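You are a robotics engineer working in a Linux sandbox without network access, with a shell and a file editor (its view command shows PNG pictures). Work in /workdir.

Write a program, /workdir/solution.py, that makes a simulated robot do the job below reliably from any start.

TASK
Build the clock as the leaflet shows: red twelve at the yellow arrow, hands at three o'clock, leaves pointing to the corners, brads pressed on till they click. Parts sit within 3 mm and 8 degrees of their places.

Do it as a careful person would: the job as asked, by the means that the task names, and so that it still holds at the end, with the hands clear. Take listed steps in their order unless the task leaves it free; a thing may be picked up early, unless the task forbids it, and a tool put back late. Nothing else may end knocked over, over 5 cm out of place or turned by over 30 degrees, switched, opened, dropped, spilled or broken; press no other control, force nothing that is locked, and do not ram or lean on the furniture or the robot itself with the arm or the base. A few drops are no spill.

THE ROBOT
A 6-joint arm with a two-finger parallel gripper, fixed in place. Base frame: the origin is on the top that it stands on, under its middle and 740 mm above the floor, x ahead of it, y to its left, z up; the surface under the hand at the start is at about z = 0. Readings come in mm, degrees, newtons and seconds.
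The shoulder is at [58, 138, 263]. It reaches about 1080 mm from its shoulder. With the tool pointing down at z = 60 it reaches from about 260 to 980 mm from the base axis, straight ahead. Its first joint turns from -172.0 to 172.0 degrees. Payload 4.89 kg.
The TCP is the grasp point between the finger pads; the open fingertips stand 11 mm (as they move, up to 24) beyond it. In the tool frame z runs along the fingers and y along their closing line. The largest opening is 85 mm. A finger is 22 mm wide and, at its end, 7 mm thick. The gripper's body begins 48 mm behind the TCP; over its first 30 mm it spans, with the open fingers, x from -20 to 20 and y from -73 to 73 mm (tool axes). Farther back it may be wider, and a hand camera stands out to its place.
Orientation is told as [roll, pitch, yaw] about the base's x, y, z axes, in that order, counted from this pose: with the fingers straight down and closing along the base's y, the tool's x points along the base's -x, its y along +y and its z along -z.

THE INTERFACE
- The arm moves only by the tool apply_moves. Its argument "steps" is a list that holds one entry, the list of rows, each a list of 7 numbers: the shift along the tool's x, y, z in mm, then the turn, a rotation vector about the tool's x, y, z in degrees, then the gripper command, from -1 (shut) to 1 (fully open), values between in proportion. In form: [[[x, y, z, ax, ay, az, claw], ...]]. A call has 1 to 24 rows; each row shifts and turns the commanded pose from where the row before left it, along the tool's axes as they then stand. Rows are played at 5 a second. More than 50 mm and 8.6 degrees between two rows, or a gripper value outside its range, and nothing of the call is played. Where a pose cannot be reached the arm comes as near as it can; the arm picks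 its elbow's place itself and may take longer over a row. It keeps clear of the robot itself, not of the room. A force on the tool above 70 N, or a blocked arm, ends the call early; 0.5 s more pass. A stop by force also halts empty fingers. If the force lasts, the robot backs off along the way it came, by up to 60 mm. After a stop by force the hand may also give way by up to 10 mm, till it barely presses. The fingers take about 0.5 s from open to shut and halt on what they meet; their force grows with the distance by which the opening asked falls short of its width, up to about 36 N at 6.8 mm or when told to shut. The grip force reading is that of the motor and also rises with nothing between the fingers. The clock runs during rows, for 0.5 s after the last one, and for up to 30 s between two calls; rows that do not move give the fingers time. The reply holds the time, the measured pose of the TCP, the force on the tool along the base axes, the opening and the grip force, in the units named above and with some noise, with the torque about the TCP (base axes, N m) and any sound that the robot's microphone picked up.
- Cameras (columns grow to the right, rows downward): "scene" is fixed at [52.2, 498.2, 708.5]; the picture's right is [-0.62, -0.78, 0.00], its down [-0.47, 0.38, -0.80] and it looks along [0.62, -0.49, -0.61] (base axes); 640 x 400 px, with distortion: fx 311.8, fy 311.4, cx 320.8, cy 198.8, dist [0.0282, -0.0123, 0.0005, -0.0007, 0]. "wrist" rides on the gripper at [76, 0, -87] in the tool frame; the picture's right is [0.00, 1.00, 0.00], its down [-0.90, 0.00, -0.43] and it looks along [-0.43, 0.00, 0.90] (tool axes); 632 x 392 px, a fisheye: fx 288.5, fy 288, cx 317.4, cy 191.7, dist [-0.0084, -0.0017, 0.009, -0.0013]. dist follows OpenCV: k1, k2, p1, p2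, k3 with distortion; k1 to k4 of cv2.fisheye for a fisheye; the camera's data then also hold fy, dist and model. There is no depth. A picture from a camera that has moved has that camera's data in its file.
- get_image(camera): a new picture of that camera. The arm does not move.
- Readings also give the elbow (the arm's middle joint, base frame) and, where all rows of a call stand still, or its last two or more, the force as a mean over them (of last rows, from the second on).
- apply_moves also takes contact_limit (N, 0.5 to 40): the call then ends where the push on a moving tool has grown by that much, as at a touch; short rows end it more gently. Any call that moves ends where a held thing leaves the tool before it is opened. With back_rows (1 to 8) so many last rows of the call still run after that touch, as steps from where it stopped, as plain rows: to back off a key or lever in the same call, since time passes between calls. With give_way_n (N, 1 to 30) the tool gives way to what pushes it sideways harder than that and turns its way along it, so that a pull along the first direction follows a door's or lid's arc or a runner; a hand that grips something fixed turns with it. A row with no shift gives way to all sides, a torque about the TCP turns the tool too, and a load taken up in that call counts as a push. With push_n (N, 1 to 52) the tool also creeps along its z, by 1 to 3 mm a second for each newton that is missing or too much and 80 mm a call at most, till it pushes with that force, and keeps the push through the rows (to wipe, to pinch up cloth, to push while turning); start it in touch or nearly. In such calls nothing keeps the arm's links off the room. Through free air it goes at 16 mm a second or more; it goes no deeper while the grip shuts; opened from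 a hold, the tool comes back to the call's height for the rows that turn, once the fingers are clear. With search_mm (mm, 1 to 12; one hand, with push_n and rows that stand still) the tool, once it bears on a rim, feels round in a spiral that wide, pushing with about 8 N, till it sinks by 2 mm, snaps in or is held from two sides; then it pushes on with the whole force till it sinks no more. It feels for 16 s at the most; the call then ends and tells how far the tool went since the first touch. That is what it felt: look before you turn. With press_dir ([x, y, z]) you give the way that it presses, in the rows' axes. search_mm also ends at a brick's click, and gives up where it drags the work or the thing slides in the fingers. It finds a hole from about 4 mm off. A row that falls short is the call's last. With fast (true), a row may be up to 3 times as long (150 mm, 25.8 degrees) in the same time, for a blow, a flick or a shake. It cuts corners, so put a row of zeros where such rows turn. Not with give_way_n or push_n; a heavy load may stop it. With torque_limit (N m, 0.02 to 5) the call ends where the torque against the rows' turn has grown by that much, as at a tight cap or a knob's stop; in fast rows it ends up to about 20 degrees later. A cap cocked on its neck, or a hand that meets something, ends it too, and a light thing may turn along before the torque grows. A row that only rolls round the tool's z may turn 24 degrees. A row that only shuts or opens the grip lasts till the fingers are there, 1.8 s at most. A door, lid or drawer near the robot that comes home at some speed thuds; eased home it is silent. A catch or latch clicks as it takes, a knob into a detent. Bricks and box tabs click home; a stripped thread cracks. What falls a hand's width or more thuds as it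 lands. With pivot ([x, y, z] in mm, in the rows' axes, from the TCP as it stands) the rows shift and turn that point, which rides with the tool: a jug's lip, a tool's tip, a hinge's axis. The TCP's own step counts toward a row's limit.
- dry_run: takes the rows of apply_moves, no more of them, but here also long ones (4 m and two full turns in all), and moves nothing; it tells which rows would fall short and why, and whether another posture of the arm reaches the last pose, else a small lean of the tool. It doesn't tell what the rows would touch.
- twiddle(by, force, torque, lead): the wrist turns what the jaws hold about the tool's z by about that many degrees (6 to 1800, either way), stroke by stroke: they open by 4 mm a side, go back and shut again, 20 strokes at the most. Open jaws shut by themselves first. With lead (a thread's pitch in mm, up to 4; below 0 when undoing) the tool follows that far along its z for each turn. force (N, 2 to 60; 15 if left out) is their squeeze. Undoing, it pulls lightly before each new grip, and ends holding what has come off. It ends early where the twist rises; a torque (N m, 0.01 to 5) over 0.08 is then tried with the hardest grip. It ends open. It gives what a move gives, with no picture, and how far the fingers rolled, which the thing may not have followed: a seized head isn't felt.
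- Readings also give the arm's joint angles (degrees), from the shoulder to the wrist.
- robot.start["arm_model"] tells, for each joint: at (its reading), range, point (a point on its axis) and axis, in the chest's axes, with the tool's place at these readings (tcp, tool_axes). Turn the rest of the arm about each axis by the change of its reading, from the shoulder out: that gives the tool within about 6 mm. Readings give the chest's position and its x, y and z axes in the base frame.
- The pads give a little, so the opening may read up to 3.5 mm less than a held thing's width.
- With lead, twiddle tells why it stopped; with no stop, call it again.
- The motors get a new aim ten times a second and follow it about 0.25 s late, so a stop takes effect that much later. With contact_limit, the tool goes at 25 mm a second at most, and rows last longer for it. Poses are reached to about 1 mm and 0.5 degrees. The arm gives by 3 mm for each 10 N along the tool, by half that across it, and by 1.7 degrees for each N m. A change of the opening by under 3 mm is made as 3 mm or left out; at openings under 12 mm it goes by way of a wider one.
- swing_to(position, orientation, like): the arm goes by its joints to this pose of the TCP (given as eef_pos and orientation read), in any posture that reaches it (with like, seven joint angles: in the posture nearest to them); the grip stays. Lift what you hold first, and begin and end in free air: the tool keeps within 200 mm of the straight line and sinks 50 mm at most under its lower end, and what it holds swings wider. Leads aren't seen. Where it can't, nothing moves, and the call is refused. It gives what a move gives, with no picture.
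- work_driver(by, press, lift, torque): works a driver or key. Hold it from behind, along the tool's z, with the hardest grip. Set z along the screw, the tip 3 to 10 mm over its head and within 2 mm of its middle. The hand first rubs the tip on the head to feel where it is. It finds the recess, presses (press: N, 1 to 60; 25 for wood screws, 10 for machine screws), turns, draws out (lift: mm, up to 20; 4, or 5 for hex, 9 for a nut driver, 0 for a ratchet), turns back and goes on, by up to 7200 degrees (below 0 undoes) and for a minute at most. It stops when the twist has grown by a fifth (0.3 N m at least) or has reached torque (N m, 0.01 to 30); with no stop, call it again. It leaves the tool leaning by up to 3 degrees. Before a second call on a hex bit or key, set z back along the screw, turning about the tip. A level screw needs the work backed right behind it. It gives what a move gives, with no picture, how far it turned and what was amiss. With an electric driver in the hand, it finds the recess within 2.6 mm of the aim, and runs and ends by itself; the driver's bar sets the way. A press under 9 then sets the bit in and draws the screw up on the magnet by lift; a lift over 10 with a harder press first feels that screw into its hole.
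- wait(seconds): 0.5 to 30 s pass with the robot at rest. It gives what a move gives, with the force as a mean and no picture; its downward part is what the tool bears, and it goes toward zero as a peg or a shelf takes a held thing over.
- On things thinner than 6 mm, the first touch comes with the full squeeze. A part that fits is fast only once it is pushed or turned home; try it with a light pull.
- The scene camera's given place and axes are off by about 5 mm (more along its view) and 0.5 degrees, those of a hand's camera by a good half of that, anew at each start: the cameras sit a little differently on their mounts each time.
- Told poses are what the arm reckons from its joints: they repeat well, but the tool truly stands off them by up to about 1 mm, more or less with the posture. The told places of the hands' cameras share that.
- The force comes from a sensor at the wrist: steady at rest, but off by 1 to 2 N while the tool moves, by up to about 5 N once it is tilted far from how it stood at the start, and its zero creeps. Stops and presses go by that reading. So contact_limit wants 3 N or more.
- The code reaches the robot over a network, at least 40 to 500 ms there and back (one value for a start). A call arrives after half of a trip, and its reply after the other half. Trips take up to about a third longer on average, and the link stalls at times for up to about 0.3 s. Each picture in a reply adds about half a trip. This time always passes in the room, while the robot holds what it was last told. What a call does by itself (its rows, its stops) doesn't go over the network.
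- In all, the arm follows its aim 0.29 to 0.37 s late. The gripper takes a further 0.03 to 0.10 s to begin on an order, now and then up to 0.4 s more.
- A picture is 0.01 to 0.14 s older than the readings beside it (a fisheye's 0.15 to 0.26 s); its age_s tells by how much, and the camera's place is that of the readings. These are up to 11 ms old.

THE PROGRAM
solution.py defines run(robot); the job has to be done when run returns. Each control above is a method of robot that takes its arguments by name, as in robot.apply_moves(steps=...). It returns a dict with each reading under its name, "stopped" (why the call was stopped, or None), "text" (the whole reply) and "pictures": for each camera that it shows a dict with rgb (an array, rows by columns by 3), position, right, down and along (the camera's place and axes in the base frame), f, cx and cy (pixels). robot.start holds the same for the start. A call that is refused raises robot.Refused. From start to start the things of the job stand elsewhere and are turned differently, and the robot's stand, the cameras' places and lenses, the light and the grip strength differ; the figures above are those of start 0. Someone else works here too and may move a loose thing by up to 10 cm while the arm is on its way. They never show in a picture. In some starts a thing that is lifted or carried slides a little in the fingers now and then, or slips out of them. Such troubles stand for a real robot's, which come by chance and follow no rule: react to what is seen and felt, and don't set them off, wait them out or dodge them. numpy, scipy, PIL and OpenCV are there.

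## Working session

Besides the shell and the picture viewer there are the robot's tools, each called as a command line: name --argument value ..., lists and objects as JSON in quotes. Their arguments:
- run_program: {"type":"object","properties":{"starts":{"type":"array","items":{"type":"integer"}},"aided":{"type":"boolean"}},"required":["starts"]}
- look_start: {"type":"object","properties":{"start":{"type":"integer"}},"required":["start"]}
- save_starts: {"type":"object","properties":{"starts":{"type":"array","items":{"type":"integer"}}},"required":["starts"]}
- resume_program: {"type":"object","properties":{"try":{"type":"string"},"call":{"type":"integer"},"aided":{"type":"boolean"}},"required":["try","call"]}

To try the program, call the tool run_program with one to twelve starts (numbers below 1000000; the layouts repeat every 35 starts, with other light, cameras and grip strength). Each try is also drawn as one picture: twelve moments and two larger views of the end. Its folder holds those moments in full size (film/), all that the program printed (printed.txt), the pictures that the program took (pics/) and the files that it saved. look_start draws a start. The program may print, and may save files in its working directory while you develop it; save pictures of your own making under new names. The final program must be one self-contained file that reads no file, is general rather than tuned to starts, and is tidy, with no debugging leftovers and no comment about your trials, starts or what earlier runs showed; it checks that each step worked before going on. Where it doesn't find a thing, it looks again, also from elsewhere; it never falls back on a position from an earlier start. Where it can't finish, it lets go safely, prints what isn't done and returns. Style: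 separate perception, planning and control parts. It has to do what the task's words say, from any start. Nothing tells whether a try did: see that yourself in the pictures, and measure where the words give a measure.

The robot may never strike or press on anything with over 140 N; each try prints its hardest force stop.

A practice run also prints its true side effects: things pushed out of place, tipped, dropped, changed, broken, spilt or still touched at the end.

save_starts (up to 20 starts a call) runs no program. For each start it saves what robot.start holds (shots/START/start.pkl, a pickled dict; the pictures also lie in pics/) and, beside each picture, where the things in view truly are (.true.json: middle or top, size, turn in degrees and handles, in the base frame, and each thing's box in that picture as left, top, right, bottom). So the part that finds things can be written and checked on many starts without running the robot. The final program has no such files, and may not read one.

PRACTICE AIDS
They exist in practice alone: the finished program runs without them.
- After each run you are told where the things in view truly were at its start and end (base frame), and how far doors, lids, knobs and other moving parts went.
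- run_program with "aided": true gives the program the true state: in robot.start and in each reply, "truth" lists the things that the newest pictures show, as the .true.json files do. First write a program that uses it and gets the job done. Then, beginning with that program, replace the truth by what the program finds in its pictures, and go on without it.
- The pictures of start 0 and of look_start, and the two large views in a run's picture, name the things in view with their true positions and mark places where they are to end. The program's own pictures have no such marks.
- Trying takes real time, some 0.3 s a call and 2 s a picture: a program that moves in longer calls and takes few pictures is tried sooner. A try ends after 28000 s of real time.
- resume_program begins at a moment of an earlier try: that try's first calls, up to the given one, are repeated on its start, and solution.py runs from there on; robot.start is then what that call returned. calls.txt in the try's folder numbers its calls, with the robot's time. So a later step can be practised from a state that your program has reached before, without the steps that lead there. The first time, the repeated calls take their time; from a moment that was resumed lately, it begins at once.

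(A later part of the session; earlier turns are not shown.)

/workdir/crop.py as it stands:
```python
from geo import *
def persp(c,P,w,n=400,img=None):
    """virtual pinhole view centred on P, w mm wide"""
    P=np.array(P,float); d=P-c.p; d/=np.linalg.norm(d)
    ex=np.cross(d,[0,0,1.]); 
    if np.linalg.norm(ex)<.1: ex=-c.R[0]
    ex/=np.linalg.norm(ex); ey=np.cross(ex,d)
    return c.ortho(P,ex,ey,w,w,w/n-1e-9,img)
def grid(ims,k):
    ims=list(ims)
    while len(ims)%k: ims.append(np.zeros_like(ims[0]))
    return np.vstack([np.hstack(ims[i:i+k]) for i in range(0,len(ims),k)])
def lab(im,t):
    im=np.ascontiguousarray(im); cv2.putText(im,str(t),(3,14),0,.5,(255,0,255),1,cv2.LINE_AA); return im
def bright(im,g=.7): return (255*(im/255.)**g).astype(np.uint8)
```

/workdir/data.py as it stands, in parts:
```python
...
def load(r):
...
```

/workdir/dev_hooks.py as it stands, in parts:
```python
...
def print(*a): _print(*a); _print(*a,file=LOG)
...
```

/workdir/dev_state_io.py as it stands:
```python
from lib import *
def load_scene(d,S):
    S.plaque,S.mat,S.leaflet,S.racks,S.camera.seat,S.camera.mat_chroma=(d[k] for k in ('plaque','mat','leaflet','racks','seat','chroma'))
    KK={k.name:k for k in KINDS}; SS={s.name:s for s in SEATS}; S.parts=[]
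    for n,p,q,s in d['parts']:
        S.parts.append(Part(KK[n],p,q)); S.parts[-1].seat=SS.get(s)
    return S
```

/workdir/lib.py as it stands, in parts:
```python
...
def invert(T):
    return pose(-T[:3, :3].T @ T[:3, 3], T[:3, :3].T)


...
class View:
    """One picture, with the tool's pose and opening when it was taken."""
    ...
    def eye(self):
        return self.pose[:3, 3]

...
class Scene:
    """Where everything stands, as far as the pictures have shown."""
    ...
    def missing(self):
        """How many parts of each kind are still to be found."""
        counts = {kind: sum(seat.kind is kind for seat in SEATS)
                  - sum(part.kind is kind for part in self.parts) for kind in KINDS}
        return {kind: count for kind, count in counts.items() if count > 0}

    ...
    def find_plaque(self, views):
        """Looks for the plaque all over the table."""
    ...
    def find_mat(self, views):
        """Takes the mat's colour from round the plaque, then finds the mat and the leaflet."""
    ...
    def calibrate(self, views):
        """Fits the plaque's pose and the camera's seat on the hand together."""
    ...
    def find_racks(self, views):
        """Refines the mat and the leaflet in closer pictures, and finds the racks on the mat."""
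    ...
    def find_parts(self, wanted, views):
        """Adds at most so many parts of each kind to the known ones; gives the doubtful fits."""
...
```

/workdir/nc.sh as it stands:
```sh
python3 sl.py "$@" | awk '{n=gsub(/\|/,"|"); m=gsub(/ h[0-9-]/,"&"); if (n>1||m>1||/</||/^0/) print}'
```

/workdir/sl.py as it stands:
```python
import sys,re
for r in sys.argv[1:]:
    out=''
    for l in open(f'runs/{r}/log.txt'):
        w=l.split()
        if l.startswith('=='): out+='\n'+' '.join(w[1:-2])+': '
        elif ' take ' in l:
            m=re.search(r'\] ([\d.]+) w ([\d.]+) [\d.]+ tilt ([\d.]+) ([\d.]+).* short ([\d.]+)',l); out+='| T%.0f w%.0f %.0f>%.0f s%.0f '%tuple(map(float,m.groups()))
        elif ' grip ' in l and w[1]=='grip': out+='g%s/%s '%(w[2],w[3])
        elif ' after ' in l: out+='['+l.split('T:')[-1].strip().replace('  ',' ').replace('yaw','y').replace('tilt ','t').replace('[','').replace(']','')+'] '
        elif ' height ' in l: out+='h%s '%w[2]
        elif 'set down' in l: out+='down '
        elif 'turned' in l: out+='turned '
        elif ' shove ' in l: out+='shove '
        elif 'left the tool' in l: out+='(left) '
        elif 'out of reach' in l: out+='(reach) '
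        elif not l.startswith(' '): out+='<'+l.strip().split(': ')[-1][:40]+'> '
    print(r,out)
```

run_program --starts '[27,29,30,31,32,33,34,6]' --aided true

```text
start 27: the program ran to its end; ended at 1472 s after 748 calls; force stops 0; side effects: none; picture: runs/049_start27/film.png
truly, at the start (base frame, mm): clock plaque middle [510.0, 128.0, 35.0], turned -135.0 degrees; cream dial ring middle [351.0, -45.0, 12.0], turned -95.0 degrees; short hour hand middle [632.0, 294.0, 13.0], turned -45.0 degrees; long minute hand middle [699.0, 361.0, 12.0], turned -45.0 degrees; gold gear middle [726.0, 162.0, 14.0], turned 25.0 degrees; teal gear middle [686.0, 235.0, 14.0], turned -135.0 degrees; orange gear middle [860.0, 217.0, 14.0], turned 56.0 degrees; wooden bobbin middle [902.0, 304.0, 15.0], turned -136.0 degrees; white gear middle [779.0, 403.0, 14.0], turned -34.0 degrees; wooden bobbin middle [834.0, 321.0, 15.0], turned -177.0 degrees; red cast flower middle [404.0, -190.0, 28.0], turned -43.0 degrees; yellow cast flower middle [355.0, -240.0, 28.0], turned -135.0 degrees; red cast flower middle [281.0, -255.0, 16.0], turned -2.0 degrees; blue cast flower middle [503.0, -91.0, 28.0], turned -135.0 degrees; green leaf sprig middle [242.0, -119.0, 26.0], turned 135.0 degrees; green leaf sprig middle [445.0, -268.0, 14.0], turned 81.0 degrees
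truly, at the end (base frame, mm): clock plaque middle [510.0, 128.0, 35.0], turned -135.0 degrees; cream dial ring middle [510.0, 128.0, 32.0], turned -135.0 degrees; short hour hand middle [501.0, 119.0, 43.0], turned 134.0 degrees; long minute hand middle [528.0, 114.0, 51.0], turned -131.0 degrees; gold gear middle [616.0, 160.0, 34.0], turned 25.0 degrees; teal gear middle [537.0, 237.0, 34.0], turned -143.0 degrees; orange gear middle [570.0, 193.0, 47.0], turned 39.0 degrees; wooden bobbin middle [598.0, 118.0, 35.0], turned -158.0 degrees; white gear middle [598.0, 118.0, 47.0], turned -49.0 degrees; wooden bobbin middle [570.0, 193.0, 35.0], turned 166.0 degrees; red cast flower middle [462.0, 39.0, 30.0], turned -14.0 degrees; yellow cast flower middle [424.0, 77.0, 30.0], turned -89.0 degrees; red cast flower middle [421.0, 134.0, 30.0], turned 104.0 degrees; blue cast flower middle [517.0, 37.0, 30.0], turned -149.0 degrees; green leaf sprig middle [486.0, -14.0, 28.0], turned 179.0 degrees; green leaf sprig middle [369.0, 104.0, 28.0], turned 92.0 degrees
teal gear: the part does not seem to lie as it did
teal gear: the jaws did not close on the part as planned
minute hand: the part does not seem to lie as it did
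minute hand: the part does not seem to lie as it did
BUILT

start 29: the program ran to its end; ended at 476 s after 276 calls; force stops 0; side effects: none; picture: runs/049_start29/film.png
truly, at the start (base frame, mm): clock plaque middle [400.0, 57.0, 35.0], turned -43.0 degrees; cream dial ring middle [283.0, -120.0, 12.0], turned -95.0 degrees; short hour hand middle [565.0, 218.0, 13.0], turned -45.0 degrees; long minute hand middle [632.0, 285.0, 12.0], turned -45.0 degrees; gold gear middle [635.0, 165.0, 14.0], turned -35.0 degrees; teal gear middle [567.0, 103.0, 14.0], turned -50.0 degrees; orange gear middle [850.0, 225.0, 14.0], turned 129.0 degrees; wooden bobbin middle [690.0, 308.0, 15.0], turned -88.0 degrees; white gear middle [718.0, 137.0, 14.0], turned -101.0 degrees; wooden bobbin middle [825.0, 289.0, 7.0], turned 139.0 degrees; red cast flower middle [385.0, -216.0, 28.0], turned -135.0 degrees; yellow cast flower middle [329.0, -354.0, 16.0], turned 27.0 degrees; red cast flower middle [387.0, -330.0, 16.0], turned 64.0 degrees; blue cast flower middle [435.0, -166.0, 28.0], turned -135.0 degrees; green leaf sprig middle [173.0, -193.0, 26.0], turned 135.0 degrees; green leaf sprig middle [218.0, -270.0, 13.0], turned 58.0 degrees
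truly, at the end (base frame, mm): clock plaque middle [400.0, 57.0, 35.0], turned -43.0 degrees; cream dial ring middle [400.0, 58.0, 32.0], turned -42.0 degrees; short hour hand middle [565.0, 218.0, 13.0], turned -45.0 degrees; long minute hand middle [694.0, 253.0, 12.0], turned -31.0 degrees; gold gear middle [635.0, 165.0, 14.0], turned -35.0 degrees; teal gear middle [567.0, 103.0, 14.0], turned -50.0 degrees; orange gear middle [850.0, 225.0, 14.0], turned 129.0 degrees; wooden bobbin middle [406.0, 145.0, 35.0], turned -112.0 degrees; white gear middle [718.0, 137.0, 14.0], turned -101.0 degrees; wooden bobbin middle [825.0, 289.0, 7.0], turned 139.0 degrees; red cast flower middle [385.0, -216.0, 28.0], turned -135.0 degrees; yellow cast flower middle [329.0, -354.0, 16.0], turned 27.0 degrees; red cast flower middle [387.0, -330.0, 16.0], turned 64.0 degrees; blue cast flower middle [435.0, -166.0, 28.0], turned -135.0 degrees; green leaf sprig middle [173.0, -193.0, 26.0], turned 135.0 degrees; green leaf sprig middle [218.0, -270.0, 13.0], turned 58.0 degrees
FAILED no loose bobbin is to be found

start 30: the program ran to its end; ended at 1321 s after 682 calls; force stops 0; side effects: none; picture: runs/049_start30/film.png
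truly, at the start (base frame, mm): clock plaque middle [477.0, 88.0, 35.0], turned -135.0 degrees; cream dial ring middle [318.0, -85.0, 12.0], turned -95.0 degrees; short hour hand middle [600.0, 253.0, 13.0], turned -45.0 degrees; long minute hand middle [667.0, 320.0, 12.0], turned -45.0 degrees; gold gear middle [718.0, 131.0, 14.0], turned -135.0 degrees; teal gear middle [654.0, 194.0, 14.0], turned -135.0 degrees; orange gear middle [822.0, 156.0, 14.0], turned 162.0 degrees; wooden bobbin middle [725.0, 310.0, 15.0], turned 120.0 degrees; white gear middle [786.0, 365.0, 14.0], turned -61.0 degrees; wooden bobbin middle [781.0, 275.0, 15.0], turned 176.0 degrees; red cast flower middle [293.0, -308.0, 24.0], turned -3.0 degrees; yellow cast flower middle [383.0, -305.0, 16.0], turned -145.0 degrees; red cast flower middle [346.0, -368.0, 16.0], turned -22.0 degrees; blue cast flower middle [470.0, -131.0, 28.0], turned -135.0 degrees; green leaf sprig middle [209.0, -158.0, 26.0], turned 135.0 degrees; green leaf sprig middle [212.0, -271.0, 12.0], turned 17.0 degrees
truly, at the end (base frame, mm): clock plaque middle [477.0, 88.0, 35.0], turned -135.0 degrees; cream dial ring middle [477.0, 88.0, 32.0], turned -135.0 degrees; short hour hand middle [467.0, 79.0, 43.0], turned 134.0 degrees; long minute hand middle [494.0, 72.0, 51.0], turned -134.0 degrees; gold gear middle [583.0, 121.0, 34.0], turned -135.0 degrees; teal gear middle [503.0, 196.0, 34.0], turned -138.0 degrees; orange gear middle [538.0, 152.0, 47.0], turned 161.0 degrees; wooden bobbin middle [538.0, 153.0, 35.0], turned 114.0 degrees; white gear middle [565.0, 79.0, 47.0], turned -75.0 degrees; wooden bobbin middle [565.0, 78.0, 35.0], turned 156.0 degrees; red cast flower middle [428.0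, 0.0, 30.0], turned 103.0 degrees; yellow cast flower middle [389.0, 38.0, 30.0], turned -132.0 degrees; red cast flower middle [387.0, 94.0, 30.0], turned 23.0 degrees; blue cast flower middle [483.0, -2.0, 30.0], turned -150.0 degrees; green leaf sprig middle [452.0, -54.0, 28.0], turned 178.0 degrees; green leaf sprig middle [335.0, 67.0, 28.0], turned 87.0 degrees
teal gear: the part does not seem to lie as it did
hour hand: the part has slipped out of the fingers
lower leaves: the part has slipped out of the fingers
BUILT

start 31: the program ran to its end; ended at 1851 s after 856 calls; force stops 0; side effects: none; picture: runs/049_start31/film.png
truly, at the start (base frame, mm): clock plaque middle [450.0, -275.0, 35.0], turned 180.0 degrees; cream dial ring middle [215.0, -285.0, 12.0], turned -140.0 degrees; short hour hand middle [654.0, -245.0, 13.0], turned -90.0 degrees; long minute hand middle [748.0, -245.0, 12.0], turned -90.0 degrees; gold gear middle [668.0, -398.0, 14.0], turned -76.0 degrees; teal gear middle [674.0, -297.0, 14.0], turned -53.0 degrees; orange gear middle [827.0, -430.0, 14.0], turned -143.0 degrees; wooden bobbin middle [758.0, -506.0, 7.0], turned -10.0 degrees; white gear middle [758.0, -300.0, 14.0], turned 105.0 degrees; wooden bobbin middle [851.0, -274.0, 15.0], turned -64.0 degrees; red cast flower middle [60.0, -485.0, 16.0], turned -82.0 degrees; yellow cast flower middle [135.0, -482.0, 16.0], turned 104.0 degrees; red cast flower middle [190.0, -530.0, 16.0], turned 106.0 degrees; blue cast flower middle [290.0, -425.0, 28.0], turned 180.0 degrees; green leaf sprig middle [78.0, -329.0, 21.0], turned -83.0 degrees; silver brad middle [570.0, -425.0, 14.0], turned 180.0 degrees
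truly, at the end (base frame, mm): clock plaque middle [450.0, -275.0, 35.0], turned 180.0 degrees; cream dial ring middle [449.0, -275.0, 32.0], turned 179.0 degrees; short hour hand middle [437.0, -275.0, 43.0], turned 88.0 degrees; long minute hand middle [451.0, -298.0, 51.0], turned 180.0 degrees; gold gear middle [547.0, -327.0, 34.0], turned -75.0 degrees; teal gear middle [546.0, -217.0, 34.0], turned -68.0 degrees; orange gear middle [539.0, -272.0, 47.0], turned -143.0 degrees; wooden bobbin middle [538.0, -272.0, 35.0], turned -12.0 degrees; white gear middle [505.0, -344.0, 47.0], turned 90.0 degrees; wooden bobbin middle [505.0, -344.0, 35.0], turned -86.0 degrees; red cast flower middle [352.0, -303.0, 30.0], turned -23.0 degrees; yellow cast flower middle [352.0, -249.0, 30.0], turned 135.0 degrees; red cast flower middle [391.0, -208.0, 30.0], turned -32.0 degrees; blue cast flower middle [390.0, -343.0, 30.0], turned 180.0 degrees; green leaf sprig middle [331.0, -358.0, 28.0], turned 134.0 degrees; green leaf sprig middle [333.0, -192.0, 28.0], turned 48.0 degrees
dial ring: the part does not seem to lie as it did
dial ring: the jaws did not close on the part as planned
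lower red flower: the jaws did not close on the part as planned
lower leaves: the part did not go into its seat
audit ['dial ring']
BUILT

start 32: the program did not end by itself; ended at 86 s after 79 calls; force stops 0; side effects: none; picture: runs/049_start32/film.png
truly, at the start (base frame, mm): clock plaque middle [444.0, 63.0, 35.0], turned -134.0 degrees; cream dial ring middle [287.0, -112.0, 12.0], turned -94.0 degrees; short hour hand middle [564.0, 230.0, 13.0], turned -44.0 degrees; long minute hand middle [631.0, 298.0, 12.0], turned -44.0 degrees; gold gear middle [684.0, 109.0, 14.0], turned -134.0 degrees; teal gear middle [619.0, 172.0, 14.0], turned -134.0 degrees; orange gear middle [757.0, 235.0, 14.0], turned 172.0 degrees; wooden bobbin middle [825.0, 292.0, 7.0], turned 139.0 degrees; white gear middle [665.0, 287.0, 14.0], turned -150.0 degrees; wooden bobbin middle [783.0, 70.0, 7.0], turned 158.0 degrees; red cast flower middle [351.0, -355.0, 16.0], turned -110.0 degrees; yellow cast flower middle [256.0, -306.0, 24.0], turned 33.0 degrees; red cast flower middle [404.0, -283.0, 16.0], turned -80.0 degrees; blue cast flower middle [460.0, -109.0, 24.0], turned 59.0 degrees; green leaf sprig middle [178.0, -186.0, 26.0], turned 136.0 degrees; green leaf sprig middle [228.0, -235.0, 26.0], turned 136.0 degrees
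truly, at the end (base frame, mm): clock plaque middle [444.0, 63.0, 35.0], turned -134.0 degrees; cream dial ring middle [287.0, -112.0, 12.0], turned -94.0 degrees; short hour hand middle [564.0, 230.0, 13.0], turned -44.0 degrees; long minute hand middle [631.0, 298.0, 12.0], turned -44.0 degrees; gold gear middle [684.0, 109.0, 14.0], turned -134.0 degrees; teal gear middle [619.0, 172.0, 14.0], turned -134.0 degrees; orange gear middle [757.0, 235.0, 14.0], turned 172.0 degrees; wooden bobbin middle [825.0, 292.0, 7.0], turned 139.0 degrees; white gear middle [665.0, 287.0, 14.0], turned -150.0 degrees; wooden bobbin middle [783.0, 70.0, 7.0], turned 158.0 degrees; red cast flower middle [351.0, -355.0, 16.0], turned -110.0 degrees; yellow cast flower middle [256.0, -306.0, 24.0], turned 33.0 degrees; red cast flower middle [404.0, -283.0, 16.0], turned -80.0 degrees; blue cast flower middle [460.0, -109.0, 24.0], turned 59.0 degrees; green leaf sprig middle [178.0, -186.0, 26.0], turned 136.0 degrees; green leaf sprig middle [228.0, -235.0, 26.0], turned 136.0 degrees

start 33: the program ran to its end; ended at 1580 s after 743 calls; force stops 0; side effects: none; picture: runs/049_start33/film.png
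truly, at the start (base frame, mm): clock plaque middle [442.0, 53.0, 35.0], turned -135.0 degrees; cream dial ring middle [283.0, -120.0, 12.0], turned -95.0 degrees; short hour hand middle [565.0, 218.0, 13.0], turned -45.0 degrees; long minute hand middle [632.0, 285.0, 12.0], turned -45.0 degrees; gold gear middle [649.0, 99.0, 14.0], turned 111.0 degrees; teal gear middle [583.0, 179.0, 14.0], turned -128.0 degrees; orange gear middle [779.0, 167.0, 14.0], turned 158.0 degrees; wooden bobbin middle [702.0, 264.0, 15.0], turned 123.0 degrees; white gear middle [646.0, 243.0, 14.0], turned 6.0 degrees; wooden bobbin middle [889.0, 168.0, 7.0], turned -48.0 degrees; red cast flower middle [339.0, -325.0, 24.0], turned -92.0 degrees; yellow cast flower middle [240.0, -335.0, 24.0], turned 155.0 degrees; red cast flower middle [410.0, -270.0, 16.0], turned -146.0 degrees; blue cast flower middle [435.0, -166.0, 28.0], turned -135.0 degrees; green leaf sprig middle [173.0, -193.0, 26.0], turned 135.0 degrees; green leaf sprig middle [223.0, -243.0, 26.0], turned 135.0 degrees
truly, at the end (base frame, mm): clock plaque middle [442.0, 53.0, 35.0], turned -135.0 degrees; cream dial ring middle [443.0, 52.0, 32.0], turned -135.0 degrees; short hour hand middle [433.0, 43.0, 43.0], turned 134.0 degrees; long minute hand middle [459.0, 36.0, 51.0], turned -134.0 degrees; gold gear middle [548.0, 84.0, 34.0], turned 112.0 degrees; teal gear middle [468.0, 160.0, 34.0], turned -127.0 degrees; orange gear middle [502.0, 117.0, 47.0], turned 158.0 degrees; white gear middle [530.0, 42.0, 47.0], turned -50.0 degrees; wooden bobbin middle [502.0, 117.0, 35.0], turned -52.0 degrees; red cast flower middle [393.0, -36.0, 30.0], turned -92.0 degrees; yellow cast flower middle [354.0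, 2.0, 30.0], turned 169.0 degrees; red cast flower middle [353.0, 58.0, 30.0], turned -179.0 degrees; blue cast flower middle [448.0, -39.0, 30.0], turned -135.0 degrees; green leaf sprig middle [300.0, 28.0, 28.0], turned 91.0 degrees; green leaf sprig middle [417.0, -90.0, 28.0], turned 178.0 degrees; silver brad middle [548.0, 85.0, 47.0], turned -120.0 degrees
lower leaves: the part has slipped out of the fingers
lower leaves: the part does not seem to lie as it did
lower leaves: the part did not go into its seat
BUILT

start 34: the program ran to its end; ended at 1234 s after 679 calls; force stops 0; side effects: none; picture: runs/049_start34/film.png
truly, at the start (base frame, mm): clock plaque middle [450.0, -275.0, 35.0], turned -180.0 degrees; cream dial ring middle [215.0, -285.0, 12.0], turned -140.0 degrees; short hour hand middle [654.0, -245.0, 12.0], turned -90.0 degrees; long minute hand middle [748.0, -245.0, 12.0], turned -90.0 degrees; gold gear middle [650.0, -415.0, 14.0], turned 180.0 degrees; teal gear middle [661.0, -272.0, 15.0], turned 96.0 degrees; orange gear middle [766.0, -457.0, 14.0], turned -24.0 degrees; wooden bobbin middle [684.0, -464.0, 15.0], turned -67.0 degrees; white gear middle [884.0, -410.0, 11.0], turned 140.0 degrees; wooden bobbin middle [830.0, -461.0, 15.0], turned -40.0 degrees; red cast flower middle [130.0, -490.0, 13.0], turned 58.0 degrees; yellow cast flower middle [80.0, -425.0, 28.0], turned -180.0 degrees; red cast flower middle [182.0, -479.0, 16.0], turned 75.0 degrees; blue cast flower middle [290.0, -425.0, 28.0], turned -180.0 degrees; green leaf sprig middle [86.0, -259.0, 26.0], turned 90.0 degrees; green leaf sprig middle [7.0, -359.0, 14.0], turned -93.0 degrees
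truly, at the end (base frame, mm): clock plaque middle [450.0, -275.0, 35.0], turned 180.0 degrees; cream dial ring middle [450.0, -276.0, 32.0], turned 180.0 degrees; short hour hand middle [436.0, -275.0, 43.0], turned 86.0 degrees; long minute hand middle [450.0, -298.0, 51.0], turned -179.0 degrees; gold gear middle [547.0, -327.0, 34.0], turned -179.0 degrees; teal gear middle [545.0, -218.0, 34.0], turned 80.0 degrees; orange gear middle [538.0, -272.0, 47.0], turned -23.0 degrees; wooden bobbin middle [538.0, -272.0, 35.0], turned -8.0 degrees; white gear middle [505.0, -344.0, 47.0], turned 96.0 degrees; wooden bobbin middle [504.0, -344.0, 35.0], turned -38.0 degrees; red cast flower middle [390.0, -208.0, 30.0], turned 91.0 degrees; yellow cast flower middle [352.0, -249.0, 30.0], turned -123.0 degrees; red cast flower middle [352.0, -302.0, 30.0], turned 105.0 degrees; blue cast flower middle [390.0, -343.0, 30.0], turned 165.0 degrees; green leaf sprig middle [333.0, -191.0, 28.0], turned 45.0 degrees; silver brad middle [545.0, -217.0, 47.0], turned 68.0 degrees
lower red flower: the part does not seem to lie as it did
BUILT

start 6: the program did not end by itself; ended at 110 s after 79 calls; force stops 0; side effects: none; picture: runs/049_start6/film.png
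truly, at the start (base frame, mm): clock plaque middle [405.0, 60.0, 35.0], turned 134.0 degrees; cream dial ring middle [283.0, -120.0, 12.0], turned -95.0 degrees; short hour hand middle [565.0, 218.0, 13.0], turned -45.0 degrees; long minute hand middle [631.0, 285.0, 12.0], turned -45.0 degrees; gold gear middle [682.0, 95.0, 14.0], turned -135.0 degrees; teal gear middle [608.0, 156.0, 14.0], turned 60.0 degrees; orange gear middle [668.0, 256.0, 14.0], turned -120.0 degrees; wooden bobbin middle [774.0, 269.0, 15.0], turned 162.0 degrees; white gear middle [805.0, 214.0, 14.0], turned -51.0 degrees; wooden bobbin middle [789.0, 80.0, 7.0], turned 93.0 degrees; red cast flower middle [385.0, -216.0, 28.0], turned -135.0 degrees; yellow cast flower middle [266.0, -296.0, 24.0], turned 36.0 degrees; red cast flower middle [336.0, -265.0, 28.0], turned -135.0 degrees; blue cast flower middle [435.0, -166.0, 28.0], turned -135.0 degrees; green leaf sprig middle [173.0, -193.0, 26.0], turned 135.0 degrees; green leaf sprig middle [223.0, -243.0, 26.0], turned 135.0 degrees
truly, at the end (base frame, mm): clock plaque middle [405.0, 60.0, 35.0], turned 134.0 degrees; cream dial ring middle [283.0, -120.0, 12.0], turned -95.0 degrees; short hour hand middle [565.0, 218.0, 13.0], turned -45.0 degrees; long minute hand middle [631.0, 285.0, 12.0], turned -45.0 degrees; gold gear middle [682.0, 95.0, 14.0], turned -135.0 degrees; teal gear middle [608.0, 156.0, 14.0], turned 60.0 degrees; orange gear middle [668.0, 256.0, 14.0], turned -120.0 degrees; wooden bobbin middle [774.0, 269.0, 15.0], turned 162.0 degrees; white gear middle [805.0, 214.0, 14.0], turned -51.0 degrees; wooden bobbin middle [789.0, 80.0, 7.0], turned 93.0 degrees; red cast flower middle [385.0, -216.0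, 28.0], turned -135.0 degrees; yellow cast flower middle [266.0, -296.0, 24.0], turned 36.0 degrees; red cast flower middle [336.0, -265.0, 28.0], turned -135.0 degrees; blue cast flower middle [435.0, -166.0, 28.0], turned -135.0 degrees; green leaf sprig middle [173.0, -193.0, 26.0], turned 135.0 degrees; green leaf sprig middle [223.0, -243.0, 26.0], turned 135.0 degrees
```

```bash
cd /workdir; for s in 32 6; do echo "--- $s"; ls runs/049_start$s; tail -5 runs/049_start$s/printed.txt; tail -5 runs/049_start$s/log.txt; tail -3 runs/049_start$s/calls.txt; done; free -m; ps aux --sort=-rss | head -5 | cut -c1-150; df -h /workdir /tmp | cat
```

```text
--- 32
calls.txt
film
film.png
log.txt
pics
printed.txt
solution.py
77 83.7 s dry_run
78 85.6 s apply_moves
79 85.7 s get_image
--- 6
calls.txt
film
film.png
log.txt
pics
printed.txt
solution.py
77 107.2 s dry_run
78 109.3 s apply_moves
79 109.6 s get_image
               total        used        free      shared  buff/cache   available
Mem:            3984         273        3792          13          84        3711
Swap:              0           0           0
USER       PID %CPU %MEM    VSZ   RSS TTY      STAT START   TIME COMMAND
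root         1  0.3  0.3  67892 14960 ?        S<Ll Jan01   7:32 /process_api --firecracker-init --addr 0.0.0.0:2024 --max-ws-buffer-size 32768 --bloc
agent     8098  0.0  0.1   7112  4240 ?        R    23:53   0:00 ps aux --sort=-rss
agent     8100  0.0  0.0   7696  3424 ?        S    23:53   0:00 cut -c1-150
Filesystem      Size  Used Avail Use% Mounted on
/dev/vda        252G  5.1G   77G   7% /
/dev/vda        252G  5.1G   77G   7% /
```

```bash
cd /workdir && ./nc.sh 049_start{27,29,30,31,33,34}; grep -h "^==" runs/049_start{27,31}/log.txt | awk '{print $2,$(NF-1),$NF}' | tr '\n' ';'
```

```text
049_start27 
#105 bobbin for the white gear: | T0 w16 0>0 s0 g14.8/30.9 [-0.7 -0.5 0.5 y+0.0 t1/0] h30.41 h2.11 
#153 teal gear: | T0 w16 0>0 s0 <the part does not seem to lie as it did> | T77 w48 47>30 s7 g36.4/0.0 <the jaws did not close on the part as pl> | T0 w16 0>0 s0 g14.8/30.8 [-0.3 -0.5 -0.1 y+0.0 t0/0] h1.27 
#292 minute hand: | T0 w14 0>0 s0 g13.2/30.3 [-0.1 4.4 -5.2 y-12.3 t0/6] h13.12 h12.72 h12.32 h10.22 h4.42 | T0 w14 0>0 s0 <the part does not seem to lie as it did> | T136 w14 52>60 s0 <the part does not seem to lie as it did> | T20 w14 14>6 s0 g13.9/30.4 [ 0.4 -0.1 -2.  y+0.4 t2/0] h2.0 
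#478 brad of the orange gear: | T0 w16 0>0 s0 g16.1/31.0 [none] h2.63 h1.53 
#647 lower leaves: | T89 w43 3>0 s0 g33.1/2.1 (left) down | T90 w43 54>36 s7 (left) (left) g31.6/8.7 [ 0.1 2.3 -1.1 y+3.2 t1/0] [ 0.6 1.3 -0.3 y+3.2 t1/0] h4.81 | T0 w16 0>0 s0 g13.2/7.9 turned 
#726 audit: <BUILT> 
049_start29 
#129 bobbin for the orange gear: <FAILED no loose bobbin is to be found> 
049_start30 
#149 teal gear: | T0 w16 0>0 s0 <the part does not seem to lie as it did> | T0 w16 0>0 s0 g15.6/29.0 [-1.2 0.1 0.7 y+0.0 t0/0] h1.08 
#259 hour hand: | T0 w14 0>0 s0 g13.2/29.0 (left) <the part has slipped out of the fingers> | T0 w14 0>0 s0 g13.7/29.1 [-0.5 -1.1 0.1 y+0.9 t0/0] h1.5 
#298 minute hand: | T0 w14 0>0 s0 g13.9/28.5 [ 1.4 -1.5 0.2 y+0.7 t1/0] h12.83 h1.83 
#349 brad of the gold gear: | T0 w16 0>0 s0 g15.6/28.5 [none] h2.98 h1.38 
#440 brad of the hands: | T0 w16 0>0 s0 g16.1/28.7 [none] h2.62 h1.62 
#489 upper red flower: | T0 w35 18>18 s0 g35.2/25.7 [-0.8 0.6 0.4 y+0.0 t2/0] h7.53 h1.13 
#510 yellow flower: | T0 w35 18>18 s0 g35.2/26.2 [-0.5 1.  0.5 y+0.0 t1/0] h7.44 h2.04 
#584 lower leaves: | T171 w6 43>48 s0 g5.5/3.6 down | T91 w43 37>54 s7 g33.1/2.9 (left) <the part has slipped out of the fingers> | T91 w43 49>42 s7 (left) g33.1/2.2 [0.6 1.6 1.4 y-0.2 t1/0] h7.36 
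#658 audit: <BUILT> 
049_start31 
#95 dial ring: | T0 w20 0>0 s5 <the part does not seem to lie as it did> | T0 w20 0>0 s5 g0.0/17.2 <the jaws did not close on the part as pl> | T0 w20 0>0 s5 g19.4/23.5 [-0.  0.4 -0.5 y-0.9 t0/0] h5.76 
#252 orange gear: | T0 w16 0>0 s0 g15.8/23.9 [-0.2 -1.3 0.1 y+0.0 t0/0] h17.19 h1.69 
#533 lower red flower: | T180 w35 24>60 s0 g33.8/19.0 down | T52 w35 34>18 s0 (reach) g46.4/0.2 (reach) <the jaws did not close on the part as pl> | T52 w35 22>30 s0 g33.8/18.9 [ 0.3 -0. -0.4 y+0.0 t4/0] h6.55 
#635 lower leaves: | T0 w16 12>12 s0 g13.7/6.2 [-0.4 -0.3 0.4 y+0.9 t4/0] h14.93 [ 1.3 -0.6 -1.9 y+0.9 t2/0] down <the part did not go into its seat> | T171 w16 21>60 s0 g13.7/6.0 down | T90 w43 4>0 s0 g34.9/4.8 (left) down | T90 w43 42>48 s8 g33.1/1.9 [0.3 1.5 1.1 y-5.3 t4/0] h6.47 | T0 w16 0>0 s0 g13.7/5.9 turned 
#814 audit: <audit ['dial ring']> 
#835 audit: <BUILT> 
049_start33 
#258 minute hand: | T0 w14 0>0 s0 g14.0/33.9 [ 0.3 0. -0.4 y+0.4 t1/0] h12.85 h1.85 
#310 brad of the gold gear: | T0 w16 0>0 s0 g16.0/34.1 [none] h2.55 h1.75 
#392 brad of the hands: | T0 w16 0>0 s0 g16.0/33.9 [none] h2.8 h2.4 
#531 lower leaves: | T0 w43 24>24 s0 g33.1/2.0 [-0.3 0.5 -0.3 y+1.2 t2/0] [ 1.8 0.9 -1.9 y+2.3 t2/0] h8.88 h2.18 | T0 w43 24>24 s0 (left) g33.1/1.2 <the part has slipped out of the fingers> shove | T60 w16 24>6 s0 g13.1/6.5 down | T68 w44 24>48 s6 <the part does not seem to lie as it did> | T68 w44 20>48 s7 g35.6/6.0 (left) down <the part did not go into its seat> | T90 w43 60>30 s5 (left) g33.1/2.2 [1.3 0.3 0.7 y-0.6 t1/0] h4.58 | T0 w16 12>12 s0 g13.1/6.7 turned 
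#720 audit: <BUILT> 
049_start34 (reach) 
#89 dial ring: | T0 w20 0>0 s5 g19.2/34.3 [-1.8 -0.8 -0.2 y-0.1 t1/1] h6.5 h5.7 
#255 hour hand: | T0 w14 0>0 s0 g13.7/34.2 [-0.7 -0. -0.7 y-1.2 t0/0] h22.48 h1.78 
#277 minute hand: | T0 w14 0>0 s0 g14.1/33.7 [ 0.4 -1.7 -0.3 y+1.2 t1/0] h13.44 h2.94 
#301 brad of the teal gear: | T0 w16 0>0 s0 g15.6/33.7 [0.6 1.3 0.1 y+0.0 t0/0] h4.61 h4.61 [ 0.7 0.7 -0.  y+0.0 t1/0] h1.85 
#399 brad of the orange gear: | T0 w16 0>0 s0 g15.6/33.8 [35.1 44.4 28.4 y+0.0 t0/0] h3.03 h3.03 h1.43 
#512 lower red flower: | T66 w35 24>42 s0 <the part does not seem to lie as it did> | T64 w35 28>36 s0 g34.4/20.4 [ 0.6 0.7 -0.7 y+0.0 t2/0] h2.78 
#584 lower leaves: | T89 w43 26>24 s0 (left) g33.2/2.2 down | T90 w43 54>36 s7 g33.2/2.4 [ 0.1 -0.  0.8 y+3.0 t1/0] h7.42 | T0 w16 0>0 s0 g13.7/7.4 turned 
#657 audit: <BUILT> 
#84 t=99 cpu=85;#105 t=142 cpu=87;#125 t=178 cpu=89;#153 t=233 cpu=91;#199 t=330 cpu=102;#225 t=380 cpu=107;#244 t=418 cpu=109;#270 t=468 cpu=113;#292 t=516 cpu=116;#391 t=799 cpu=202;#417 t=847 cpu=204;#444 t=895 cpu=206;#478 t=953 cpu=209;#507 t=1003 cpu=211;#534 t=1050 cpu=213;#553 t=1082 cpu=215;#574 t=1120 cpu=218;#595 t=1158 cpu=221;#617 t=1202 cpu=224;#647 t=1268 cpu=234;#726 t=1428 cpu=248;#746 t=1468 cpu=255;#95 t=157 cpu=84;#145 t=304 cpu=104;#171 t=360 cpu=106;#191 t=403 cpu=108;#211 t=442 cpu=111;#230 t=480 cpu=113;#252 t=522 cpu=115;#279 t=576 cpu=119;#303 t=633 cpu=122;#327 t=692 cpu=125;#355 t=750 cpu=127;#381 t=801 cpu=129;#414 t=863 cpu=132;#442 t=919 cpu=134;#470 t=972 cpu=136;#491 t=1012 cpu=139;#511 t=1052 cpu=141;#533 t=1094 cpu=144;#603 t=1260 cpu=155;#635 t=1340 cpu=166;#814 t=1761 cpu=225;#835 t=1808 cpu=231;#854 t=1846 cpu=236;
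```

```bash
cd /workdir && cat >> data.py <<'P'
def raw_views(r,S,n=None):
    """views of a run without checkpoints (opening taken as 85)"""
    C,L=pickle.load(open('runs/046_start21/ck.pkl','rb'))
    fs=sorted(glob.glob(f'runs/{r}/pics/*_wrist.png'),key=lambda f:int(f.split('/')[-1].split('_')[0]))
    def pic(f):
        p=json.load(open(f[:-3]+'json')); p['rgb']=cv2.imread(f)[...,::-1].copy(); return p
    f0=sorted(glob.glob('runs/046_start21/pics/*_wrist.png'),key=lambda f:int(f.split('/')[-1].split('_')[0]))[1]
    mount=invert(L[0][1])@View(S.camera,pic(f0),np.eye(4),85).told
    return [View(S.camera,pic(f),View(S.camera,pic(f),np.eye(4),85).told@invert(mount),85) for f in fs[1:n]]
P
cat > t.py <<'P'
import lib,sys,resource,faulthandler; lib.note=lambda *a:None; faulthandler.enable()
resource.setrlimit(resource.RLIMIT_AS,(2600<<20,)*2)
from data import *
def mem(s): print(s,'rss',resource.getrusage(0).ru_maxrss>>10,'cpu',round(time.process_time()),flush=True)
S=Scene(); vs=raw_views(sys.argv[1],S,28); print(len(vs))
S.find_plaque(vs[:3]); S.find_mat(vs[:3]); mem('mat'); S.calibrate(vs[3:10]); S.find_racks(vs[3:]); mem('racks')
_fit=Scene.fit
def fit(self,kind,views,centre,reach,but=None):
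    r=resource.getrusage(0).ru_maxrss; t=time.process_time(); f=_fit(self,kind,views,centre,reach,but)
    if resource.getrusage(0).ru_maxrss>r+30000 or time.process_time()-t>3: mem(f'{kind.name} {centre}')
    return f
Scene.fit=fit
d=S.find_parts(S.missing(),vs[10:]); mem('parts')
for p in S.parts+d: print(p.kind.name,p.middle,round(p.tilt),round(p.quality,2))
P
OMP_NUM_THREADS=1 timeout 500 python3 t.py 049_start32 2>&1 | tail -50
```

```text
26
mat rss 149 cpu 8
racks rss 391 cpu 16
leaf sprig [ 188.08 -178.9    35.  ] rss 586 cpu 46
leaf sprig [ 229.9  -242.18   35.  ] rss 591 cpu 50
minute hand [614.73 283.48  17.  ] rss 656 cpu 55
parts rss 656 cpu 66
dial ring [ 287.06 -111.75   11.59] 0 1.35
orange gear [757.97 234.92  13.55] 0 0.89
gold gear [684.49 108.42  13.98] 0 0.93
teal gear [620.19 171.16  13.73] 0 1.03
blue flower [ 460.54 -109.2    31.13] 0 1.34
red flower [ 404.33 -283.2    22.59] 0 1.53
red flower [ 350.79 -355.19   22.38] 0 1.51
yellow flower [ 256.96 -305.94   30.17] 0 1.32
leaf sprig [ 232.55 -231.91   30.17] 0 1.4
leaf sprig [ 182.71 -182.82   29.93] 0 1.33
white gear [665.43 286.58  13.68] 0 1.08
minute hand [615.19 280.93  11.13] 0 1.12
hour hand [555.42 220.16  11.99] 0 0.95
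brad [567.01  -2.55  14.01] 0 1.0
brad [ 498.05 -111.44   13.87] 0 0.98
brad [492.75 -40.14  13.34] 0 0.97
brad [601.26   9.82  14.81] 0 0.92
brad [580.66 144.82  13.3 ] 0 0.9
bobbin [783.46  69.67   6.36] 0 0.79
bobbin [826.17 291.23   7.19] 86 0.51
```

```bash
cd /workdir && grep -n "forget" src/*.py && sed -n 60,223p src/a_geometry.py
```

```text
src/d_sight.py:24:        self.forget()
src/d_sight.py:26:    def forget(self):
src/e_scene.py:162:            view.forget()
src/e_scene.py:379:            view.forget()
    return np.array([pose(rotation=turn(Z, a)) for a in degrees])


def turns_about(point, degrees):
    return pose(point) @ spins(degrees) @ pose(-point)


def invert(T):
    return pose(-T[:3, :3].T @ T[:3, 3], T[:3, :3].T)


def apply(T, points):
    return np.asarray(points, float) @ T[:3, :3].T + T[:3, 3]


def shifted(T, offset):
    return pose(T[:3, 3] + offset, T[:3, :3])


def nudged(T, change):
    """T shifted by change[:3] and turned about its own origin by the vector change[3:]."""
    return pose(T[:3, 3] + change[:3],
                Rotation.from_rotvec(np.radians(change[3:6])).as_matrix() @ T[:3, :3])


def turn_between(A, B):
    """The rotation vector, in A's axes, that leads from pose A to pose B."""
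    return np.degrees(Rotation.from_matrix(A[:3, :3].T @ B[:3, :3]).as_rotvec())


def blend(A, B, share):
    rotation = Rotation.from_rotvec(np.radians(turn_between(A, B)) * share).as_matrix()
    return pose(A[:3, 3] + share * (B[:3, 3] - A[:3, 3]), A[:3, :3] @ rotation)


def distance(A, B):
    return np.linalg.norm(A[:3, 3] - B[:3, 3])


def sphere_directions(count):
    height = 1 - 2 * (np.arange(count) + 0.5) / count
    around = np.arange(count) * np.pi * (3 - np.sqrt(5))
    radius = np.sqrt(1 - height ** 2)
    return np.stack([radius * np.cos(around), radius * np.sin(around), height], axis=1)


# ======================================================================================
# Shapes: triangle meshes that can tell which of their edges a camera sees.
# ======================================================================================

def lathe(profile, sides=24, at=(0, 0, 0)):
    """Triangles of a body of revolution; the (radius, height) profile runs bottom to top."""
    around = np.linspace(0, 2 * np.pi, sides + 1)
    stretch = 2 / (1 + np.cos(np.pi / sides))
    rings = [np.stack([stretch * r * np.cos(around), stretch * r * np.sin(around),
                       np.full(sides + 1, float(h))], axis=1) for r, h in profile]
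    triangles = []
    for low, high in zip(rings, rings[1:]):
        triangles += [np.stack([low[:-1], low[1:], high[1:]], axis=1),
                      np.stack([low[:-1], high[1:], high[:-1]], axis=1)]
    return np.concatenate(triangles) + at


def sheet(corners):
    """Triangles of a flat polygon that is star-shaped about its mean, corners anticlockwise."""
    corners = np.asarray(corners, float)
    middle = np.broadcast_to(corners.mean(axis=0), corners.shape)
    return np.stack([middle, corners, np.roll(corners, -1, axis=0)], axis=1)


def prism(outline, bottom, top):
    low = np.array([(x, y, bottom) for x, y in outline], float)
    high = low + (top - bottom) * Z
    next_low, next_high = np.roll(low, -1, axis=0), np.roll(high, -1, axis=0)
    return np.concatenate([sheet(high), sheet(low[::-1]),
                           np.stack([low, next_low, next_high], axis=1),
                           np.stack([low, next_high, high], axis=1)])


def box(low, high):
    return prism([(low[0], low[1]), (high[0], low[1]), (high[0], high[1]), (low[0], high[1])],
                 low[2], high[2])


def box_points(low, high, spacing):
    ticks = [np.linspace(a, b, 2 + int((b - a) / spacing)) for a, b in zip(low, high)]
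    points = np.stack(np.meshgrid(*ticks), axis=-1).reshape(-1, 3)
    return points[(np.isclose(points, low) | np.isclose(points, high)).any(axis=1)]


def hidden_behind(triangles, eye, points, slack=0.6):
    """Which points have one of the triangles between them and the eye."""
    a, b, c = (triangles[:, k] - eye for k in range(3))
    volume = np.einsum("ij,ij->i", a, np.cross(b, c))
    sides = np.stack([np.cross(b, c), np.cross(c, a), np.cross(a, b)])
    sides = (sides / np.where(np.abs(volume) < 1e-6, np.inf, volume)[:, None]).astype(np.float32)
    rays = (points - eye).astype(np.float32)
    u, v, w = (rays @ side.T for side in sides)
    beyond = 1 + slack / np.linalg.norm(rays, axis=1, keepdims=True)
    return ((u > 0) & (v > 0) & (w > 0) & (u + v + w > beyond)).any(axis=1)


class Shape:
    """A mesh made of pieces, with points spread along its edges."""

    CREASE = 50
    DIRECTIONS = sphere_directions(300)

    def __init__(self, pieces, spacing=1.6):
        pieces = [self._without_slivers(piece) for piece in pieces]
        self.triangles = np.concatenate(pieces)
        self.owner = np.concatenate([np.full(len(piece), k) for k, piece in enumerate(pieces)])
        self._outlines = {}
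        samples = [self._edge_samples(piece, spacing) for piece in pieces]
        self.points, self.tangents, self.left, self.right, self.inward, self.lengths = (
            np.concatenate(column) for column in zip(*samples))
        self.piece = np.concatenate([np.full(len(s[0]), k) for k, s in enumerate(samples)])
        self.crease = angle(self.left, self.right) > self.CREASE
        self.vertices = np.unique(self.triangles.reshape(-1, 3).round(2), axis=0)

    @staticmethod
    def _normals(triangles):
        return unit(np.cross(triangles[:, 1] - triangles[:, 0], triangles[:, 2] - triangles[:, 0]))

    @classmethod
    def _without_slivers(cls, triangles):
        return triangles[np.linalg.norm(cls._normals(triangles), axis=1) > 0.5]

    @classmethod
    def _edge_samples(cls, triangles, spacing):
        edges = {}
        for triangle, normal in zip(triangles.round(4) + 0.0, cls._normals(triangles)):
            for k in range(3):
                ends = tuple(sorted([tuple(triangle[k]), tuple(triangle[k - 1])]))
                edges.setdefault(ends, []).append((normal, triangle[k - 2]))
        rows = []
        for ends, faces in edges.items():
            a, b = np.array(ends)
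            left, right = faces[0][0], faces[1][0] if len(faces) > 1 else -faces[0][0]
            if left @ right > 0.9995:
                continue
            length = np.linalg.norm(b - a)
            count = max(1, round(length / spacing))
            inward = unit(-left - right if left @ right > -0.999 else faces[0][1] - (a + b) / 2)
            rows += [(a + (b - a) * (k + 0.5) / count, (b - a) / length, left, right, inward,
                      length / count) for k in range(count)]
        return [np.array(column) for column in zip(*rows)]

    def visible_edges(self, eye):
        """Indices of the edge samples that show from the eye, and which are on a contour."""
        sight = eye - self.points
        left = np.einsum("ij,ij->i", self.left, sight) > 0
        right = np.einsum("ij,ij->i", self.right, sight) > 0
        contour = left != right
        index = np.flatnonzero(contour | (self.crease & left))
        index = index[~hidden_behind(self.triangles, eye, self.points[index])]
        return index, contour[index]

    def edges_from(self, direction):
        """As visible_edges, for the nearest of a fixed set of directions."""
        nearest = np.argmax(self.DIRECTIONS @ direction)
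        if nearest not in self._outlines:
            self._outlines[nearest] = self.visible_edges(200 * self.DIRECTIONS[nearest])
        return self._outlines[nearest]
```

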